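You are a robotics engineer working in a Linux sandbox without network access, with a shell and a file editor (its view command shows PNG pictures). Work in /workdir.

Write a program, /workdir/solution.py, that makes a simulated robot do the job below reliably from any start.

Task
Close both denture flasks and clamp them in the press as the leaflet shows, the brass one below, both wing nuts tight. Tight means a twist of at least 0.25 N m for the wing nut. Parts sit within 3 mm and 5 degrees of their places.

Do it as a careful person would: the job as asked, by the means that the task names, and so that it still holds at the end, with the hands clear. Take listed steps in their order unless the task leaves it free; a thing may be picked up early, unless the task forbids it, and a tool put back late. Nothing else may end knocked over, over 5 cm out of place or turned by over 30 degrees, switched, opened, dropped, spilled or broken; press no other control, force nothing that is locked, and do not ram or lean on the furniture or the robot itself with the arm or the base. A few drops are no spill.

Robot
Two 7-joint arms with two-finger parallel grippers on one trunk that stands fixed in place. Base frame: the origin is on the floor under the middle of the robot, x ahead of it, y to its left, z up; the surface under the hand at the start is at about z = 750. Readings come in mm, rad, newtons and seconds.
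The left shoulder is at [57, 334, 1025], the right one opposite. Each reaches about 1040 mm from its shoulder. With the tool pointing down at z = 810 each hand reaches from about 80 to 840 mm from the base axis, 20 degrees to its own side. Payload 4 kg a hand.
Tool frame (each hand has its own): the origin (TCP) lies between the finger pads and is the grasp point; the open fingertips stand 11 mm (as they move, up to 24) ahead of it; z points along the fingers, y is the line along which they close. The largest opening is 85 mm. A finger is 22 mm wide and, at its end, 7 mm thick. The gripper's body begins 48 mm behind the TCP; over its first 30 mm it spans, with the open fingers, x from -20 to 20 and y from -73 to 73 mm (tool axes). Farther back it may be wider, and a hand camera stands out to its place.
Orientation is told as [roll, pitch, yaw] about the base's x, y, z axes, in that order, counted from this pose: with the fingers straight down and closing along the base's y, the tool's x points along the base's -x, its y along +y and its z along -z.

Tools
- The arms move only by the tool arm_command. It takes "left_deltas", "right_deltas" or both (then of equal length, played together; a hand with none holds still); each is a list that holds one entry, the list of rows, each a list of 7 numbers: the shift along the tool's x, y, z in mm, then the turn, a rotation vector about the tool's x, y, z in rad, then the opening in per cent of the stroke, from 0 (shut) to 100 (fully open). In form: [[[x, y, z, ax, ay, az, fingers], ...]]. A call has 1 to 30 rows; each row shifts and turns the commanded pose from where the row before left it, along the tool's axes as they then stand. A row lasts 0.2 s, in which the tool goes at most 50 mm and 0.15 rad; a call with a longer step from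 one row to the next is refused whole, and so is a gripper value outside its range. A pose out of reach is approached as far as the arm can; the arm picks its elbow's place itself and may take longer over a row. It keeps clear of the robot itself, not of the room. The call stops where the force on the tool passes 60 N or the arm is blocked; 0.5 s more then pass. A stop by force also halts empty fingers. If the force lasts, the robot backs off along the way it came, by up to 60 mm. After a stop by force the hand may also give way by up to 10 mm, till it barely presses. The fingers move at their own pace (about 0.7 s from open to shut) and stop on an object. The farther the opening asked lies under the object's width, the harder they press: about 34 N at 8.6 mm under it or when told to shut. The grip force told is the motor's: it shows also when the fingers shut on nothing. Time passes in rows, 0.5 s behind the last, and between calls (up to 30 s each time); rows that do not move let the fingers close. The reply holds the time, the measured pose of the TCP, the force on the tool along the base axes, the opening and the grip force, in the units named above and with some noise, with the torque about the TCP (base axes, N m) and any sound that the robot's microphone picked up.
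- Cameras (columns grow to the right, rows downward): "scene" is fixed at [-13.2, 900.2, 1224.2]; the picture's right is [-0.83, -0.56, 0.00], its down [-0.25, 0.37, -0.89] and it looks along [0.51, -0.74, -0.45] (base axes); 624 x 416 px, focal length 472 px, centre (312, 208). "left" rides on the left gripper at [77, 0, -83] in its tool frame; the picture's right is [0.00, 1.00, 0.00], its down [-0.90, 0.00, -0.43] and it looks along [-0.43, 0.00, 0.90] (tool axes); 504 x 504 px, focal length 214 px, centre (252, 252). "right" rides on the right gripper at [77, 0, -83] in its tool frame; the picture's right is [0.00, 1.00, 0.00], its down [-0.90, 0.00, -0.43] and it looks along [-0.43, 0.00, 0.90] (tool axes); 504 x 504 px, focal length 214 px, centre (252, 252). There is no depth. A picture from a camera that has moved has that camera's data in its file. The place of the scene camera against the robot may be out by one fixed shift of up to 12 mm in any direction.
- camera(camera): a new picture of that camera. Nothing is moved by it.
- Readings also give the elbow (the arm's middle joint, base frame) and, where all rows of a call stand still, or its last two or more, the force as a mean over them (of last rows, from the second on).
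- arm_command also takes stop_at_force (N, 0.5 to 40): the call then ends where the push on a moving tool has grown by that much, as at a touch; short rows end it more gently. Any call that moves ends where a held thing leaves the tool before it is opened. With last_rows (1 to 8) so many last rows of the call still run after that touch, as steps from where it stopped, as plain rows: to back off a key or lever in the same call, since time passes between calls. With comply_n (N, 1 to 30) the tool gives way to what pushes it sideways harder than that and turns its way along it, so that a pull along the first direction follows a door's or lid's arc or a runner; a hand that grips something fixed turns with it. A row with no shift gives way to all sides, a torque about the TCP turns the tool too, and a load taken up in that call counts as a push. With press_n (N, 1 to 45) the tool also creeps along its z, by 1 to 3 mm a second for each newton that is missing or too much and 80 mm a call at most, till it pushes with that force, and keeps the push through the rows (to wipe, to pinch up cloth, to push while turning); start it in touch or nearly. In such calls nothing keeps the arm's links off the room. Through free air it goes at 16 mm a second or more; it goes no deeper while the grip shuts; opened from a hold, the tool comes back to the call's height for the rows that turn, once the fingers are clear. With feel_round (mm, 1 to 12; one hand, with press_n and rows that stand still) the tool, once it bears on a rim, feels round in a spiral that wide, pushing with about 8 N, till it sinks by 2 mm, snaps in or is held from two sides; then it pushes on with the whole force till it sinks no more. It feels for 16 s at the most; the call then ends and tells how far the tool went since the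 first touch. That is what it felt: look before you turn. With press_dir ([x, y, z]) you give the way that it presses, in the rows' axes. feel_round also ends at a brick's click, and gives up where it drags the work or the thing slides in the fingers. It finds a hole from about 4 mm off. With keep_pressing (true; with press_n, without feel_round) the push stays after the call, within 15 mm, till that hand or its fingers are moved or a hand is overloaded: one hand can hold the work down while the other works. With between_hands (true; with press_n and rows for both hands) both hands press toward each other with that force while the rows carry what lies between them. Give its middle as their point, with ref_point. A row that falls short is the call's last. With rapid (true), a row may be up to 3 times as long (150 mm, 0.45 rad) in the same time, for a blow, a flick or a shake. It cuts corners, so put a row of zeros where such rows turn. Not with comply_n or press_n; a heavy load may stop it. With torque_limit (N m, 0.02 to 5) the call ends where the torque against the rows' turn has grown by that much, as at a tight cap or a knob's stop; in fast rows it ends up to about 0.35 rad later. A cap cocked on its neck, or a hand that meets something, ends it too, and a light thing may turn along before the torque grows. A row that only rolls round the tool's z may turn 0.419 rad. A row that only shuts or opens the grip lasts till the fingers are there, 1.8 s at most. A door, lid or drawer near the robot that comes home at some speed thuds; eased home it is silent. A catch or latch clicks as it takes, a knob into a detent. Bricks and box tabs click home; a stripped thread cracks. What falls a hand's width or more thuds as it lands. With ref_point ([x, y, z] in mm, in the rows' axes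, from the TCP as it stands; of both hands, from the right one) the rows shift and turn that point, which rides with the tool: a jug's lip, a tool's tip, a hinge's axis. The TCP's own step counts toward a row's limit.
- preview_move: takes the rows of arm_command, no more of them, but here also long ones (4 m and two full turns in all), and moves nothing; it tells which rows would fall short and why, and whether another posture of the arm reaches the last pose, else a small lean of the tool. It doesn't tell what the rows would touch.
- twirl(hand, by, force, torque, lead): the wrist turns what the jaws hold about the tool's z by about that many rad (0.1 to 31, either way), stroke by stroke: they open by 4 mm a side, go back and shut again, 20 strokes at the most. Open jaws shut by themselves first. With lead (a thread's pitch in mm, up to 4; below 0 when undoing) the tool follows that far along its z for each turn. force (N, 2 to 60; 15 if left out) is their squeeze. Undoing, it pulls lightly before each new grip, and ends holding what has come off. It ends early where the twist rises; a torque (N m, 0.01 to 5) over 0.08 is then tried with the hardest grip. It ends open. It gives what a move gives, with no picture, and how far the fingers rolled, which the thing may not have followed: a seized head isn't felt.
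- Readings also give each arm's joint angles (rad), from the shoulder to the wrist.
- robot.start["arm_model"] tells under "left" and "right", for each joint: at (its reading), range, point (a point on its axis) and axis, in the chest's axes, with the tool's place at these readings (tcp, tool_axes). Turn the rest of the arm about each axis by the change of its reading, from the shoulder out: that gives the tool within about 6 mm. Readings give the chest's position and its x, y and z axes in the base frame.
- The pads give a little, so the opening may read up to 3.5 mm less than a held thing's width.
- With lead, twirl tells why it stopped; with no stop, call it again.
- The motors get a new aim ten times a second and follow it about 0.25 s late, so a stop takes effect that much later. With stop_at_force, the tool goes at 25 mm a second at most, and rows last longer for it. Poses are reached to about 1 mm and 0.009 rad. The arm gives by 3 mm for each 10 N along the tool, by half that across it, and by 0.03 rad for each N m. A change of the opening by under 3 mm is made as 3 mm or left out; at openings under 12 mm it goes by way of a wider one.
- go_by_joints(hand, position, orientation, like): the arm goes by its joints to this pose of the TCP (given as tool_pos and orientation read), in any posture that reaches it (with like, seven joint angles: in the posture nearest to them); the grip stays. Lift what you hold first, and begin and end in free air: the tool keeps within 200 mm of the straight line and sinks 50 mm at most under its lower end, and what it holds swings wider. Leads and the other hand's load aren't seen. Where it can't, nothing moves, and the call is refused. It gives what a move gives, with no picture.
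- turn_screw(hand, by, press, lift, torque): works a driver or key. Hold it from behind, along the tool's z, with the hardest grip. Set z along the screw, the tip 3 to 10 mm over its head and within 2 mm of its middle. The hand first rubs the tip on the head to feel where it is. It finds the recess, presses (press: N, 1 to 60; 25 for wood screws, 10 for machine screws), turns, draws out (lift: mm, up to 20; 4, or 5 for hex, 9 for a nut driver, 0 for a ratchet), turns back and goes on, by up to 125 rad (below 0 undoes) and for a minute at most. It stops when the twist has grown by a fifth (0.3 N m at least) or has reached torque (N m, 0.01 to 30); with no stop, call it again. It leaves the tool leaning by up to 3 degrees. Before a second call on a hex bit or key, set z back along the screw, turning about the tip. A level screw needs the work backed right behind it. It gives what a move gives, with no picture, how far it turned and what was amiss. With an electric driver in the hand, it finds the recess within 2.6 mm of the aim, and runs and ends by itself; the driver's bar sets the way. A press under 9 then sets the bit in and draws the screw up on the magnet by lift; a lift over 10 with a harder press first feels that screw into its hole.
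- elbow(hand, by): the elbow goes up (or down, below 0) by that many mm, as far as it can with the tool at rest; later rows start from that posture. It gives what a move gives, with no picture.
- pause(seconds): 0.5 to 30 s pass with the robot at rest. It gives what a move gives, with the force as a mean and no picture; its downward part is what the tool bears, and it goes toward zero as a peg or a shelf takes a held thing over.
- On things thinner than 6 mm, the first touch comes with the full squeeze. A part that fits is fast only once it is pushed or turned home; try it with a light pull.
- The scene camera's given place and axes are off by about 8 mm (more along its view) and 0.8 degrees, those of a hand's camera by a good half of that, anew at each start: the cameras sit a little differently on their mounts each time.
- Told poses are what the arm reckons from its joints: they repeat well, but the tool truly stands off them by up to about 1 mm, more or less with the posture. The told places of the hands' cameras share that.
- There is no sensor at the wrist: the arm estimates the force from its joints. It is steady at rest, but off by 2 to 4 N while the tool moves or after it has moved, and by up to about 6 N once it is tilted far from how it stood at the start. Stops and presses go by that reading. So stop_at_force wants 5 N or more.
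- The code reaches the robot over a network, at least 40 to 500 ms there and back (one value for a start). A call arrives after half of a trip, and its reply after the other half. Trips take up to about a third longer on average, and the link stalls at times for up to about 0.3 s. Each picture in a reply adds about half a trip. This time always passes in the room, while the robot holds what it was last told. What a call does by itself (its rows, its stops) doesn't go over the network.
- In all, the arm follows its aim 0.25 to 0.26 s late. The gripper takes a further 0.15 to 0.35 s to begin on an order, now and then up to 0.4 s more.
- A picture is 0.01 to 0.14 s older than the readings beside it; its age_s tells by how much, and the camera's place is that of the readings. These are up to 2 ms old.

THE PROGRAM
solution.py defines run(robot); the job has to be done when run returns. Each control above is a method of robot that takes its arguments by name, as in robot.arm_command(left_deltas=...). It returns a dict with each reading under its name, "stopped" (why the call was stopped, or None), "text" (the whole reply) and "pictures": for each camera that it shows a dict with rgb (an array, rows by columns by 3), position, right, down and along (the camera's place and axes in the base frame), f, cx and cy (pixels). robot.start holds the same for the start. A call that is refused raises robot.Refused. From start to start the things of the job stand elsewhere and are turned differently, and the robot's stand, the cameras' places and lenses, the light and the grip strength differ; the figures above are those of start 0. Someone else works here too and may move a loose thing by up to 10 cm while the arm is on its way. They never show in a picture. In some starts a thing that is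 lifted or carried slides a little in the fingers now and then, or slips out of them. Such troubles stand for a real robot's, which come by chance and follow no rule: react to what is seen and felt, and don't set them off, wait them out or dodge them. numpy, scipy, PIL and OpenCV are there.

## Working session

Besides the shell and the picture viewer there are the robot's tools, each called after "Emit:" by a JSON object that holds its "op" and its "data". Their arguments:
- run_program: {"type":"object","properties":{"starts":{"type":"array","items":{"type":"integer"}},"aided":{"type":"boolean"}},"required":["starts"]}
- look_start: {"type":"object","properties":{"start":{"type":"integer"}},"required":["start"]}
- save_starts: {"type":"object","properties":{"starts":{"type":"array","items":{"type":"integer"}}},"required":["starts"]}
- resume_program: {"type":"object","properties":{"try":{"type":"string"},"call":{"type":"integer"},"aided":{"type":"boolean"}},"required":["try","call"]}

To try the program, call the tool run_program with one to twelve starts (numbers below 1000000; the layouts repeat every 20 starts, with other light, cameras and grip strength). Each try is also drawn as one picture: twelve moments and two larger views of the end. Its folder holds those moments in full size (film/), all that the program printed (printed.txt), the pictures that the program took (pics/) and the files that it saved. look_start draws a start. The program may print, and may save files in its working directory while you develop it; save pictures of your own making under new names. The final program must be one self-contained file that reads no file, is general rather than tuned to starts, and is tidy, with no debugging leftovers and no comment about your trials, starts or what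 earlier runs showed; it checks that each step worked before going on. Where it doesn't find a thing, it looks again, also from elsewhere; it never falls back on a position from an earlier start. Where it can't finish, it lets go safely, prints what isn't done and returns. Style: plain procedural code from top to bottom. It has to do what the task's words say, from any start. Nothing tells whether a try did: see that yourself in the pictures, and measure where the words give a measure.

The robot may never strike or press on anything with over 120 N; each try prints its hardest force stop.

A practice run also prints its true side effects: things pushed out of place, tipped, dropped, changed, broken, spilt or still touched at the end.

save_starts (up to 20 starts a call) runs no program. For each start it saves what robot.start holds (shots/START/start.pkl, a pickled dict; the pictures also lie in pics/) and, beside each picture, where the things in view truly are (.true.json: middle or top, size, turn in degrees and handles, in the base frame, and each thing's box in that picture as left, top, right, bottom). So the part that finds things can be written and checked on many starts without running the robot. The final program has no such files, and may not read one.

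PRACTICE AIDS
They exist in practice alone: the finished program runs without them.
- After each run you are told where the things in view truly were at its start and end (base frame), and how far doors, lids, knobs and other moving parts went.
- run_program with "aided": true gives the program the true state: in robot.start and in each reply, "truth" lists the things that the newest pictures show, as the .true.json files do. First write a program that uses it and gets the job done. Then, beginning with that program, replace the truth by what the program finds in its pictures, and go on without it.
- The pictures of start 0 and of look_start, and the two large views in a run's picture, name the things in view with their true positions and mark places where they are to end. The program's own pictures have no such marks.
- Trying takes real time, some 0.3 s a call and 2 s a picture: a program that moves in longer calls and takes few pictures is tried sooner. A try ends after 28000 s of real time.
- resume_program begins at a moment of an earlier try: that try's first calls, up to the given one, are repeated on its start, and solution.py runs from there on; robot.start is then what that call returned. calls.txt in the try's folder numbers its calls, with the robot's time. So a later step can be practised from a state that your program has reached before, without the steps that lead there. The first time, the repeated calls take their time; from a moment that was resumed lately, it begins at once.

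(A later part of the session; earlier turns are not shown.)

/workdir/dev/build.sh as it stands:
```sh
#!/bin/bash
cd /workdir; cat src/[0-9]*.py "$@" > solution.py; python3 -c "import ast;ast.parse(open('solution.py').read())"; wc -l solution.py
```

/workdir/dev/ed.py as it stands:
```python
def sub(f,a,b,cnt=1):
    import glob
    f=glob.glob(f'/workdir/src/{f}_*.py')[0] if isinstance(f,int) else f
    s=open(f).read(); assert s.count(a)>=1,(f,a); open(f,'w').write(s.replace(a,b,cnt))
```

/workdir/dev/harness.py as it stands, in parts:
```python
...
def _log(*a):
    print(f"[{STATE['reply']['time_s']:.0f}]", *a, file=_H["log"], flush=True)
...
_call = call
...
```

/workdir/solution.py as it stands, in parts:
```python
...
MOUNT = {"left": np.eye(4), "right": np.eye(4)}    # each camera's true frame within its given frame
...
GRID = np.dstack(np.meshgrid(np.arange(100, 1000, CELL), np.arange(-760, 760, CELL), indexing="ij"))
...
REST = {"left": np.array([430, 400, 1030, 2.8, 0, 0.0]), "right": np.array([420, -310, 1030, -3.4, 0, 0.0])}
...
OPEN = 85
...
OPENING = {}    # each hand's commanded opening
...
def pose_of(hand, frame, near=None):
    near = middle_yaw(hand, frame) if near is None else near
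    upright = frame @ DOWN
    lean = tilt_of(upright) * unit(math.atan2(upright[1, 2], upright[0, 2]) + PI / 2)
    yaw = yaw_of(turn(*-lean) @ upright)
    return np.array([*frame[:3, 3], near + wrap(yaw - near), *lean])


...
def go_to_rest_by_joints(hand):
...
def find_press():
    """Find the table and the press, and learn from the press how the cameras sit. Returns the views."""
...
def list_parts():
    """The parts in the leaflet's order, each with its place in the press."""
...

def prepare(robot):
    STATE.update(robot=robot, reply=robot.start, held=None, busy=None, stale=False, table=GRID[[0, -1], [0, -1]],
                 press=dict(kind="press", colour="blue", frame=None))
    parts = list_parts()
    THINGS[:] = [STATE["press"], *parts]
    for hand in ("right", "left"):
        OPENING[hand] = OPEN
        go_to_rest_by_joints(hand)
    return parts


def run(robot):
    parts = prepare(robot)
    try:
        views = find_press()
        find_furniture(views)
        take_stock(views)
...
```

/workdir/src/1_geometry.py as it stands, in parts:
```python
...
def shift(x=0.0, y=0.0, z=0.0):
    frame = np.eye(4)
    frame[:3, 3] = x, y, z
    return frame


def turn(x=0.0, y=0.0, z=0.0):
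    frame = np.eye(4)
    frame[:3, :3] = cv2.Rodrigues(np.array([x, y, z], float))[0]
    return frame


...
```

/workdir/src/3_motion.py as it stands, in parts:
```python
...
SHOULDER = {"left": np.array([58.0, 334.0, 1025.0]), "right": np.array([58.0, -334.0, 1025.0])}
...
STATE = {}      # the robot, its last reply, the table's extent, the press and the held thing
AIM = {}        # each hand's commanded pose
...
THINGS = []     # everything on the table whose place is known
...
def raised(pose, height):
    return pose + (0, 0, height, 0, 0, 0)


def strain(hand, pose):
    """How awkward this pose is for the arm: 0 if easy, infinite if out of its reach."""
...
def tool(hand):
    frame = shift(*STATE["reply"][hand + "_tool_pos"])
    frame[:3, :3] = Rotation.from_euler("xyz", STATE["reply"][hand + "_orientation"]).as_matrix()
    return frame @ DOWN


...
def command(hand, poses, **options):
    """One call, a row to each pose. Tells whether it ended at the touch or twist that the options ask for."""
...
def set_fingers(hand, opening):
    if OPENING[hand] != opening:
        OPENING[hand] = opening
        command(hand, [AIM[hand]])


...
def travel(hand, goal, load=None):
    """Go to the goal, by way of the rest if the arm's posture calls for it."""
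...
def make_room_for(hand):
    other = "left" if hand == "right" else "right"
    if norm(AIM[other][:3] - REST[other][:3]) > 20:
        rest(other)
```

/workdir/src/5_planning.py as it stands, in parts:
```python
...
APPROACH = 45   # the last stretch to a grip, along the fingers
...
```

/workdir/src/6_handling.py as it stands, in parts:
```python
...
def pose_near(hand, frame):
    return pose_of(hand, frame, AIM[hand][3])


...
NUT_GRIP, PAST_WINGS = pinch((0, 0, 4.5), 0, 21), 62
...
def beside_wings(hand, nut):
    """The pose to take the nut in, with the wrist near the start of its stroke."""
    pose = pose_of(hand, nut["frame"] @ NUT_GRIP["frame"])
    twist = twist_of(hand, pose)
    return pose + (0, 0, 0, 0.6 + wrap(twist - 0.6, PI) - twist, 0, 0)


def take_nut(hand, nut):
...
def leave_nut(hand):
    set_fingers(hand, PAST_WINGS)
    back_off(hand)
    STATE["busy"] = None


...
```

View /workdir/runs/056_start129/film.png

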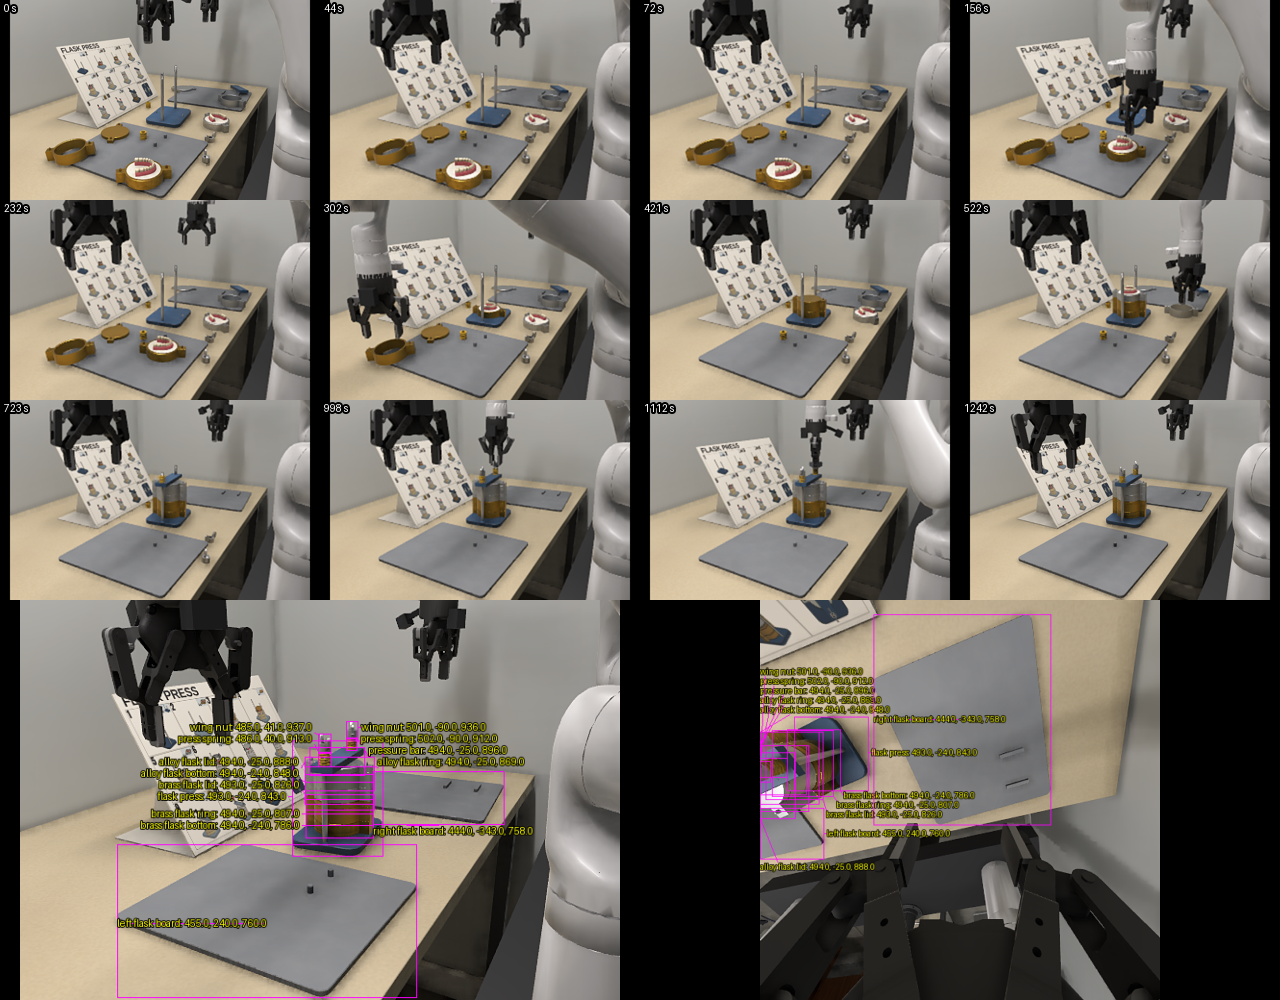

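```bash
cd /workdir; ls runs/056_start129; tail -30 runs/056_start129/calls.txt | cut -c1-200; cp solution.py /tmp/solution_056.py; cp -r src /tmp/src_056
```

```text
calls.txt
film
film.png
pics
printed.txt
solution.py
497 1184.5 s arm_command
498 1186.6 s arm_command
499 1191.1 s arm_command
500 1191.4 s camera
501 1192.6 s arm_command
502 1194.5 s arm_command
503 1196.4 s arm_command
504 1200.8 s arm_command
505 1202.4 s arm_command
506 1204.5 s arm_command
507 1207.3 s arm_command
508 1207.5 s camera
509 1209.5 s arm_command
510 1211.4 s arm_command
511 1213.4 s arm_command
512 1215.7 s arm_command
513 1217.2 s arm_command
514 1219.3 s arm_command
515 1222.0 s arm_command
516 1222.2 s camera
517 1224.2 s arm_command
518 1226.1 s arm_command
519 1228.2 s arm_command
520 1230.9 s arm_command
521 1232.9 s arm_command
522 1235.0 s arm_command
523 1238.6 s arm_command
524 1239.6 s go_by_joints
525 1240.8 s arm_command
526 1241.8 s go_by_joints
```

```bash
cd /workdir; cat > dev/measure.py <<'EOF'

# ---- development only: after the job, find the twist at which each nut moves on
_run = run
def run(robot):
    _run(robot)
    for nut in [t for t in THINGS if t["kind"] == "nut" and t["done"]]:
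        hand = min(SHOULDER, key=lambda side: strain(side, raised(beside_wings(side, nut), APPROACH)))
        make_room_for(hand); set_fingers(hand, PAST_WINGS); travel(hand, raised(beside_wings(hand, nut), 30))
        def true_nut():
            r = _call("camera", camera=hand)
            t = min((t for t in r["truth"] if "nut" in t["name"]), key=lambda t: norm(np.array(t["centre"][:2]) - nut["frame"][:2, 3]))
            return t
        t = true_nut(); nut["frame"] = shift(*t["centre"][:2], nut["frame"][2, 3]) @ turn(z=math.radians(t["yaw"]))
        take_nut(hand, nut)
        r = _call("pause", seconds=1); _log("MEAS", nut["name"], t["centre"], "yaw", t["yaw"], "M0", r[hand + "_moment"][2], "grip", r[hand + "_gripper_force"])
        start, out = AIM[hand].copy(), []
        for k in range(1, 15):
            command(hand, [start - (0, 0, 0, 0.05 * k, 0, 0)] * 3)
            m = STATE["reply"][hand + "_moment"][2]; lag = pose_near(hand, tool(hand))[3] - AIM[hand][3]
            out.append(f"{m:.2f}/{lag / 0.03:.2f}/{(t['yaw'] - true_nut()['yaw'] + 90) % 180 - 90:.0f}")
        _log("MEAS   Mz/lag/deg", *out)
        leave_nut(hand)
EOF
dev/build.sh dev/harness.py dev/measure.py
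```

```text
1879 solution.py
```

Emit:
{"op": "run_program", "data": {"starts": [132,133,134,135,136,137], "aided": true}}

```text
start 132: the program ran to its end; ended at 1065 s after 518 calls; force stops 0; side effects: none; picture: runs/057_start132/film.png
truly, at the start (base frame, mm): flask press middle [492.0, 59.0, 843.0], turned -87.0 degrees; brass flask bottom middle [311.0, 209.0, 778.0], turned 140.0 degrees; brass flask ring middle [601.0, 434.0, 775.0], turned 53.0 degrees; brass flask lid middle [529.0, 299.0, 766.0], turned 87.0 degrees; alloy flask bottom middle [289.0, -157.0, 777.0], turned -150.0 degrees; alloy flask ring middle [308.0, 49.0, 767.0], turned -4.0 degrees; alloy flask lid middle [585.0, -121.0, 766.0], turned -5.0 degrees; pressure bar middle [615.0, -365.0, 763.0], turned 84.0 degrees; press spring middle [471.0, 523.0, 761.0], turned -67.0 degrees; press spring middle [388.0, -29.0, 761.0], turned -76.0 degrees; wing nut middle [408.0, 549.0, 763.0], turned 159.0 degrees; wing nut middle [628.0, 136.0, 763.0], turned -133.0 degrees; left flask board middle [455.0, 340.0, 760.0], turned -90.0 degrees; right flask board middle [464.0, -221.0, 758.0], turned -86.0 degrees; flask press leaflet middle [792.0, 66.0, 883.0], turned -86.0 degrees
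truly, at the end (base frame, mm): flask press middle [492.0, 58.0, 843.0], turned -88.0 degrees; brass flask bottom middle [492.0, 58.0, 786.0], turned -88.0 degrees; brass flask ring middle [493.0, 58.0, 807.0], turned -88.0 degrees; brass flask lid middle [493.0, 58.0, 826.0], turned 92.0 degrees; alloy flask bottom middle [492.0, 58.0, 848.0], turned -88.0 degrees; alloy flask ring middle [493.0, 58.0, 869.0], turned 92.0 degrees; alloy flask lid middle [492.0, 57.0, 888.0], turned -88.0 degrees; pressure bar middle [493.0, 58.0, 896.0], turned 92.0 degrees; press spring middle [494.0, -8.0, 912.0], turned -46.0 degrees; press spring middle [490.0, 124.0, 913.0], turned -78.0 degrees; wing nut middle [494.0, -8.0, 936.0], turned 56.0 degrees; wing nut middle [490.0, 124.0, 937.0], turned -143.0 degrees; right flask board middle [464.0, -221.0, 758.0], turned -86.0 degrees; flask press leaflet middle [792.0, 66.0, 883.0], turned -86.0 degrees; left flask board middle [455.0, 340.0, 760.0], turned -90.0 degrees
alloy ring: it has slipped out of the fingers
Both flasks are clamped in the press and both nuts are tight.

start 133: the program ran to its end; ended at 1166 s after 510 calls; force stops 0; side effects: none; picture: runs/057_start133/film.png
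truly, at the start (base frame, mm): flask press middle [591.0, 84.0, 843.0], turned -87.0 degrees; brass flask bottom middle [463.0, 481.0, 778.0], turned 83.0 degrees; brass flask ring middle [657.0, 557.0, 772.0], turned -74.0 degrees; brass flask lid middle [589.0, 274.0, 766.0], turned -2.0 degrees; alloy flask bottom middle [444.0, -123.0, 778.0], turned -91.0 degrees; alloy flask ring middle [598.0, -116.0, 775.0], turned -71.0 degrees; alloy flask lid middle [552.0, -352.0, 764.0], turned 148.0 degrees; pressure bar middle [371.0, -288.0, 764.0], turned -79.0 degrees; press spring middle [709.0, 357.0, 769.0], turned 142.0 degrees; press spring middle [447.0, 127.0, 761.0], turned -119.0 degrees; wing nut middle [366.0, 359.0, 763.0], turned 65.0 degrees; wing nut middle [464.0, 79.0, 763.0], turned -170.0 degrees; right flask board middle [527.0, -194.0, 758.0], turned -91.0 degrees; left flask board middle [555.0, 390.0, 760.0], turned -90.0 degrees
truly, at the end (base frame, mm): flask press middle [591.0, 84.0, 843.0], turned -87.0 degrees; brass flask bottom middle [591.0, 84.0, 786.0], turned -88.0 degrees; brass flask ring middle [591.0, 84.0, 807.0], turned 92.0 degrees; brass flask lid middle [591.0, 84.0, 826.0], turned 93.0 degrees; alloy flask bottom middle [592.0, 84.0, 848.0], turned -87.0 degrees; alloy flask ring middle [592.0, 84.0, 869.0], turned 93.0 degrees; alloy flask lid middle [591.0, 83.0, 888.0], turned -87.0 degrees; pressure bar middle [592.0, 84.0, 896.0], turned -87.0 degrees; press spring middle [595.0, 17.0, 912.0], turned 140.0 degrees; press spring middle [588.0, 149.0, 913.0], turned -132.0 degrees; wing nut middle [588.0, 150.0, 937.0], turned -111.0 degrees; wing nut middle [595.0, 18.0, 936.0], turned -113.0 degrees; right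 flask board middle [527.0, -194.0, 758.0], turned -91.0 degrees; flask press leaflet middle [864.0, 112.0, 883.0], turned -96.0 degrees; left flask board middle [555.0, 390.0, 760.0], turned -90.0 degrees
second nut: it is stuck
Both flasks are clamped in the press and both nuts are tight.

start 134: the program ran to its end; ended at 1190 s after 545 calls; force stops 0; side effects: none; picture: runs/057_start134/film.png
truly, at the start (base frame, mm): flask press middle [583.0, 55.0, 843.0], turned -90.0 degrees; brass flask bottom middle [424.0, 103.0, 770.0], turned -9.0 degrees; brass flask ring middle [681.0, 408.0, 774.0], turned 81.0 degrees; brass flask lid middle [580.0, 241.0, 766.0], turned -32.0 degrees; alloy flask bottom middle [347.0, -121.0, 778.0], turned 5.0 degrees; alloy flask ring middle [485.0, -116.0, 775.0], turned -91.0 degrees; alloy flask lid middle [615.0, -301.0, 766.0], turned -103.0 degrees; pressure bar middle [372.0, -286.0, 768.0], turned -97.0 degrees; press spring middle [638.0, 534.0, 761.0], turned 97.0 degrees; press spring middle [369.0, 503.0, 760.0], turned -176.0 degrees; wing nut middle [409.0, 412.0, 771.0], turned 112.0 degrees; wing nut middle [344.0, -4.0, 763.0], turned 151.0 degrees; right flask board middle [508.0, -193.0, 758.0], turned -92.0 degrees; flask press leaflet middle [797.0, 48.0, 883.0], turned -89.0 degrees; left flask board middle [505.0, 340.0, 760.0], turned -90.0 degrees
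truly, at the end (base frame, mm): flask press middle [583.0, 55.0, 843.0], turned -90.0 degrees; brass flask bottom middle [583.0, 55.0, 786.0], turned -90.0 degrees; brass flask ring middle [583.0, 55.0, 807.0], turned 90.0 degrees; brass flask lid middle [584.0, 55.0, 826.0], turned -90.0 degrees; alloy flask bottom middle [583.0, 55.0, 848.0], turned -90.0 degrees; alloy flask ring middle [584.0, 55.0, 869.0], turned -91.0 degrees; alloy flask lid middle [584.0, 55.0, 888.0], turned -91.0 degrees; pressure bar middle [584.0, 55.0, 896.0], turned 90.0 degrees; press spring middle [584.0, 120.0, 913.0], turned 99.0 degrees; press spring middle [583.0, -12.0, 912.0], turned -45.0 degrees; wing nut middle [583.0, 121.0, 937.0], turned -137.0 degrees; wing nut middle [583.0, -11.0, 936.0], turned 121.0 degrees; flask press leaflet middle [797.0, 48.0, 883.0], turned -89.0 degrees; left flask board middle [505.0, 340.0, 760.0], turned -90.0 degrees; right flask board middle [509.0, -193.0, 758.0], turned -92.0 degrees
second spring: it has been moved
Both flasks are clamped in the press and both nuts are tight.

start 135: the program ran to its end; ended at 1113 s after 530 calls; force stops 0; side effects: none; picture: runs/057_start135/film.png
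truly, at the start (base frame, mm): flask press middle [585.0, 22.0, 843.0], turned -100.0 degrees; brass flask bottom middle [419.0, 284.0, 778.0], turned -88.0 degrees; brass flask ring middle [638.0, 337.0, 775.0], turned -95.0 degrees; brass flask lid middle [603.0, 205.0, 766.0], turned 80.0 degrees; alloy flask bottom middle [352.0, -108.0, 777.0], turned -34.0 degrees; alloy flask ring middle [576.0, -193.0, 775.0], turned -91.0 degrees; alloy flask lid middle [595.0, -413.0, 765.0], turned 149.0 degrees; pressure bar middle [434.0, -358.0, 771.0], turned 134.0 degrees; press spring middle [393.0, 0.0, 761.0], turned -130.0 degrees; press spring middle [403.0, 451.0, 760.0], turned 5.0 degrees; wing nut middle [375.0, 91.0, 763.0], turned 65.0 degrees; wing nut middle [323.0, 249.0, 763.0], turned -90.0 degrees; left flask board middle [505.0, 290.0, 760.0], turned -90.0 degrees; right flask board middle [491.0, -262.0, 758.0], turned -91.0 degrees; flask press leaflet middle [817.0, 26.0, 883.0], turned -87.0 degrees
truly, at the end (base frame, mm): flask press middle [585.0, 22.0, 843.0], turned -100.0 degrees; brass flask bottom middle [585.0, 22.0, 786.0], turned -99.0 degrees; brass flask ring middle [585.0, 22.0, 807.0], turned -99.0 degrees; brass flask lid middle [585.0, 22.0, 826.0], turned 81.0 degrees; alloy flask bottom middle [585.0, 22.0, 848.0], turned -100.0 degrees; alloy flask ring middle [585.0, 22.0, 869.0], turned -100.0 degrees; alloy flask lid middle [585.0, 21.0, 888.0], turned -100.0 degrees; pressure bar middle [585.0, 22.0, 896.0], turned -100.0 degrees; press spring middle [596.0, 86.0, 913.0], turned -154.0 degrees; press spring middle [573.0, -44.0, 913.0], turned -22.0 degrees; wing nut middle [596.0, 87.0, 937.0], turned -164.0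 degrees; wing nut middle [573.0, -43.0, 936.0], turned -88.0 degrees; flask press leaflet middle [817.0, 26.0, 883.0], turned -87.0 degrees; left flask board middle [505.0, 290.0, 760.0], turned -90.0 degrees; right flask board middle [491.0, -262.0, 758.0], turned -91.0 degrees
Both flasks are clamped in the press and both nuts are tight.

start 136: the program ran to its end; ended at 1135 s after 551 calls; force stops 0; side effects: none; picture: runs/057_start136/film.png
truly, at the start (base frame, mm): flask press middle [489.0, 108.0, 843.0], turned -100.0 degrees; brass flask bottom middle [373.0, 443.0, 778.0], turned -100.0 degrees; brass flask ring middle [518.0, 485.0, 775.0], turned -14.0 degrees; brass flask lid middle [455.0, 322.0, 766.0], turned 89.0 degrees; alloy flask bottom middle [295.0, -1.0, 776.0], turned 141.0 degrees; alloy flask ring middle [521.0, -59.0, 775.0], turned 93.0 degrees; alloy flask lid middle [413.0, -213.0, 766.0], turned 162.0 degrees; pressure bar middle [274.0, -231.0, 768.0], turned -89.0 degrees; press spring middle [300.0, 175.0, 761.0], turned -120.0 degrees; press spring middle [382.0, 591.0, 761.0], turned -92.0 degrees; wing nut middle [198.0, 434.0, 763.0], turned -40.0 degrees; wing nut middle [368.0, 137.0, 763.0], turned 96.0 degrees; left flask board middle [405.0, 390.0, 760.0], turned -90.0 degrees; right flask board middle [405.0, -160.0, 758.0], turned -90.0 degrees; flask press leaflet middle [727.0, 115.0, 883.0], turned -91.0 degrees
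truly, at the end (base frame, mm): flask press middle [489.0, 108.0, 843.0], turned -100.0 degrees; brass flask bottom middle [489.0, 108.0, 786.0], turned -100.0 degrees; brass flask ring middle [489.0, 108.0, 807.0], turned -100.0 degrees; brass flask lid middle [489.0, 108.0, 826.0], turned 80.0 degrees; alloy flask bottom middle [489.0, 108.0, 848.0], turned -100.0 degrees; alloy flask ring middle [489.0, 108.0, 869.0], turned 80.0 degrees; alloy flask lid middle [489.0, 108.0, 888.0], turned -100.0 degrees; pressure bar middle [489.0, 108.0, 896.0], turned 80.0 degrees; press spring middle [500.0, 172.0, 913.0], turned -139.0 degrees; press spring middle [478.0, 43.0, 912.0], turned -75.0 degrees; wing nut middle [500.0, 173.0, 937.0], turned -117.0 degrees; wing nut middle [477.0, 43.0, 936.0], turned -120.0 degrees; flask press leaflet middle [727.0, 115.0, 883.0], turned -91.0 degrees; right flask board middle [405.0, -160.0, 758.0], turned -90.0 degrees; left flask board middle [405.0, 390.0, 760.0], turned -90.0 degrees
brass lid: it has been moved
Both flasks are clamped in the press and both nuts are tight.

start 137: the program ran to its end; ended at 1183 s after 521 calls; force stops 0; side effects: none; picture: runs/057_start137/film.png
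truly, at the start (base frame, mm): flask press middle [458.0, 117.0, 843.0], turned -102.0 degrees; brass flask bottom middle [406.0, 565.0, 777.0], turned -68.0 degrees; brass flask ring middle [587.0, 490.0, 773.0], turned -68.0 degrees; brass flask lid middle [282.0, 180.0, 758.0], turned 13.0 degrees; alloy flask bottom middle [276.0, -31.0, 778.0], turned 70.0 degrees; alloy flask ring middle [536.0, -112.0, 775.0], turned -178.0 degrees; alloy flask lid middle [490.0, -305.0, 765.0], turned 135.0 degrees; pressure bar middle [422.0, -78.0, 764.0], turned 67.0 degrees; press spring middle [502.0, 351.0, 769.0], turned -152.0 degrees; press spring middle [318.0, 438.0, 769.0], turned -107.0 degrees; wing nut middle [305.0, 79.0, 763.0], turned -176.0 degrees; wing nut middle [244.0, 389.0, 771.0], turned -148.0 degrees; right flask board middle [407.0, -148.0, 758.0], turned -95.0 degrees; flask press leaflet middle [719.0, 119.0, 883.0], turned -90.0 degrees; left flask board middle [401.0, 419.0, 760.0], turned -90.0 degrees
truly, at the end (base frame, mm): flask press middle [458.0, 117.0, 843.0], turned -102.0 degrees; brass flask bottom middle [458.0, 117.0, 786.0], turned -102.0 degrees; brass flask ring middle [458.0, 117.0, 807.0], turned -102.0 degrees; brass flask lid middle [458.0, 117.0, 826.0], turned -102.0 degrees; alloy flask bottom middle [458.0, 117.0, 848.0], turned -102.0 degrees; alloy flask ring middle [458.0, 118.0, 869.0], turned -102.0 degrees; alloy flask lid middle [458.0, 117.0, 888.0], turned -102.0 degrees; pressure bar middle [458.0, 118.0, 896.0], turned 78.0 degrees; press spring middle [471.0, 181.0, 913.0], turned -141.0 degrees; press spring middle [444.0, 52.0, 913.0], turned -125.0 degrees; wing nut middle [471.0, 182.0, 937.0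], turned 166.0 degrees; wing nut middle [444.0, 53.0, 937.0], turned 29.0 degrees; right flask board middle [407.0, -148.0, 758.0], turned -95.0 degrees; flask press leaflet middle [719.0, 119.0, 883.0], turned -90.0 degrees; left flask board middle [401.0, 419.0, 760.0], turned -90.0 degrees
Both flasks are clamped in the press and both nuts are tight.
```

```bash
cd /workdir; grep -h MEAS runs/057_*/log.txt | cut -c1-330
```

```text
[1012] MEAS first nut [490.0, 124.0, 937.0] yaw -143.0 M0 -0.06 grip 39.7
[1030] MEAS   Mz/lag/deg 0.06/0.16/0 -0.02/0.06/0 -0.09/0.16/0 -0.12/0.03/0 -0.06/0.19/0 0.01/0.23/0 0.06/0.33/0 0.11/0.43/0 0.17/0.39/0 0.01/0.26/0 0.02/0.29/0 0.35/0.46/0 0.76/1.06/0 1.88/1.86/0
[1043] MEAS second nut [494.0, -8.0, 936.0] yaw 58.0 M0 -0.13 grip 40.0
[1061] MEAS   Mz/lag/deg -0.17/0.14/0 -0.09/0.14/0 -0.17/0.08/0 -0.07/0.11/0 -0.17/0.11/0 0.13/0.18/0 0.05/0.31/0 0.12/0.24/0 0.22/0.41/0 0.04/0.14/0 -0.01/0.34/0 0.19/0.44/0 0.88/0.94/0 1.03/1.11/2
[1097] MEAS first nut [588.0, 150.0, 937.0] yaw -106.0 M0 0.02 grip 43.0
[1121] MEAS   Mz/lag/deg 0.21/0.33/0 0.07/0.13/0 -0.01/0.10/0 0.08/0.10/0 0.22/0.30/0 0.39/0.40/0 0.41/0.30/1 0.34/0.47/1 0.29/0.47/1 0.25/0.44/1 0.31/0.20/1 0.18/0.24/1 0.50/0.60/2 0.45/0.57/5
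[1138] MEAS second nut [595.0, 18.0, 936.0] yaw -109.0 M0 0.28 grip 42.7
[1162] MEAS   Mz/lag/deg 0.27/0.33/0 0.24/0.26/0 -0.01/0.06/0 0.06/0.23/0 0.17/0.36/0 0.19/0.39/0 0.18/0.43/0 0.17/0.36/0 0.22/0.39/0 0.16/0.39/0 0.18/0.43/0 0.08/0.39/0 0.72/0.83/1 0.90/0.93/3
[1124] MEAS first nut [583.0, 121.0, 937.0] yaw -137.0 M0 -0.19 grip 40.5
[1145] MEAS   Mz/lag/deg -0.19/0.34/0 -0.02/0.24/0 0.00/0.24/0 -0.08/0.14/0 0.00/0.24/0 0.20/0.34/0 0.30/0.34/0 0.20/0.47/0 0.23/0.20/0 0.20/0.20/0 0.01/0.30/0 0.20/0.27/0 0.65/0.94/0 1.61/1.87/1
[1165] MEAS second nut [583.0, -11.0, 936.0] yaw 123.0 M0 0.05 grip 41.0
[1186] MEAS   Mz/lag/deg 0.13/0.33/0 0.17/0.19/0 0.04/0.06/0 0.12/0.23/0 0.15/0.19/0 0.37/0.36/0 0.31/0.39/0 0.34/0.26/0 0.23/0.23/0 0.20/0.16/0 0.22/0.19/0 0.30/0.46/0 0.61/1.03/0 1.15/1.23/2
[1052] MEAS first nut [596.0, 87.0, 937.0] yaw -161.0 M0 0.11 grip 24.0
[1071] MEAS   Mz/lag/deg 0.22/0.03/0 0.10/-0.00/0 0.04/-0.00/0 0.06/0.10/0 0.10/0.07/0 0.17/0.13/0 0.10/0.26/1 0.38/0.23/1 0.10/0.16/1 0.07/0.16/1 0.07/-0.01/1 0.18/0.33/1 0.51/0.56/1 0.57/0.83/3
[1090] MEAS second nut [573.0, -43.0, 936.0] yaw -86.0 M0 0.0 grip 23.5
[1110] MEAS   Mz/lag/deg 0.09/0.20/0 0.00/-0.00/0 0.01/0.17/0 0.01/-0.03/0 0.09/0.20/0 0.20/0.23/0 0.16/0.27/0 0.19/0.23/0 0.07/0.17/0 0.08/0.23/0 0.08/0.17/0 0.12/0.33/0 0.49/0.70/0 0.69/1.07/2
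[1082] MEAS first nut [500.0, 173.0, 937.0] yaw -113.0 M0 -0.08 grip 20.0
[1100] MEAS   Mz/lag/deg 0.08/0.07/0 0.10/-0.03/0 0.02/0.01/0 -0.02/0.07/0 0.15/0.07/0 0.18/0.11/0 0.07/0.21/0 0.22/0.14/0 0.16/0.17/0 0.10/0.27/0 0.11/0.24/0 0.09/0.34/0 0.63/0.51/1 0.46/0.64/3
[1113] MEAS second nut [477.0, 43.0, 936.0] yaw -118.0 M0 0.07 grip 19.9
[1131] MEAS   Mz/lag/deg 0.14/0.22/0 0.21/0.08/0 0.06/0.22/0 0.07/0.02/0 0.13/0.08/0 0.25/0.28/0 0.31/0.32/0 0.32/0.18/0 0.25/0.22/0 0.31/0.15/0 0.23/0.05/0 0.30/0.28/0 0.84/0.62/1 1.15/0.98/2
[1112] MEAS first nut [471.0, 182.0, 937.0] yaw 169.0 M0 0.22 grip 36.2
[1138] MEAS   Mz/lag/deg 0.20/0.21/0 -0.03/0.11/0 0.03/-0.05/0 -0.05/0.08/0 0.04/0.11/0 0.18/0.21/0 0.38/0.38/0 0.07/0.31/0 -0.02/0.35/0 0.30/0.15/0 0.13/0.11/0 0.23/0.38/0 0.29/0.85/1 0.49/0.88/3
[1153] MEAS second nut [444.0, 53.0, 937.0] yaw 32.0 M0 -0.09 grip 35.4
[1178] MEAS   Mz/lag/deg 0.20/0.17/0 0.07/0.04/0 -0.06/0.10/0 0.03/0.10/0 0.01/0.14/0 0.09/0.30/0 0.14/0.37/0 0.01/0.44/0 0.06/0.20/0 0.16/0.20/0 0.04/0.17/0 0.19/0.26/0 0.78/0.80/1 0.65/0.96/3
```

```bash
cd /workdir; cat > /tmp/t.py <<'EOF'
exec(open('/workdir/dev/ed.py').read())
sub(7,'''def prepare(robot):
    STATE.update(robot=robot, reply=robot.start, held=None, busy=None, stale=False, table=GRID[[0, -1], [0, -1]],
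                 press=dict(kind="press", colour="blue", frame=None))
    parts = list_parts()
    THINGS[:] = [STATE["press"], *parts]
    for hand in ("right", "left"):
        OPENING[hand] = OPEN
        go_to_rest_by_joints(hand)
    return parts


def run(robot):
    parts = prepare(robot)
    try:
        views = find_press()
''','''def prepare(robot, parts):
    STATE.update(robot=robot, reply=robot.start, held=None, busy=None, stale=False, table=GRID[[0, -1], [0, -1]],
                 press=dict(kind="press", colour="blue", frame=None))
    THINGS[:] = [STATE["press"], *parts]
    for hand in REST:
        AIM[hand], OPENING[hand], MOUNT[hand] = pose_of(hand, tool(hand)), OPEN, np.eye(4)


def run(robot):
    parts = list_parts()
    prepare(robot, parts)
    try:
        go_to_rest_by_joints("right")
        go_to_rest_by_joints("left")
        views = find_press()
''')
EOF
python3 /tmp/t.py; dev/build.sh; tail -32 solution.py; grep -n "prepare" dev/*.py
```

```text
1769 solution.py
        if all([attempt(tighten, nut) for nut in nuts]):
            return
    raise Trouble("the nuts could not be tightened")


def prepare(robot, parts):
    STATE.update(robot=robot, reply=robot.start, held=None, busy=None, stale=False, table=GRID[[0, -1], [0, -1]],
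                 press=dict(kind="press", colour="blue", frame=None))
    THINGS[:] = [STATE["press"], *parts]
    for hand in REST:
        AIM[hand], OPENING[hand], MOUNT[hand] = pose_of(hand, tool(hand)), OPEN, np.eye(4)


def run(robot):
    parts = list_parts()
    prepare(robot, parts)
    try:
        go_to_rest_by_joints("right")
        go_to_rest_by_joints("left")
        views = find_press()
        find_furniture(views)
        take_stock(views)
        for thing in parts:
            install(thing)
        clamp(parts[:-3:-1])
        print("Both flasks are clamped in the press and both nuts are tight.")
    except (Trouble, NotFound) as trouble:
        undone = [thing["name"] for thing in parts if not thing["done"]] + ["tightening the nuts"]
        print(f"Stopped: {trouble}. Not done: {', '.join(undone)}.")
    for hand in REST:
        with contextlib.suppress(Trouble):
            rest(hand)
dev/survey_only.py:2:    parts = prepare(robot)
```

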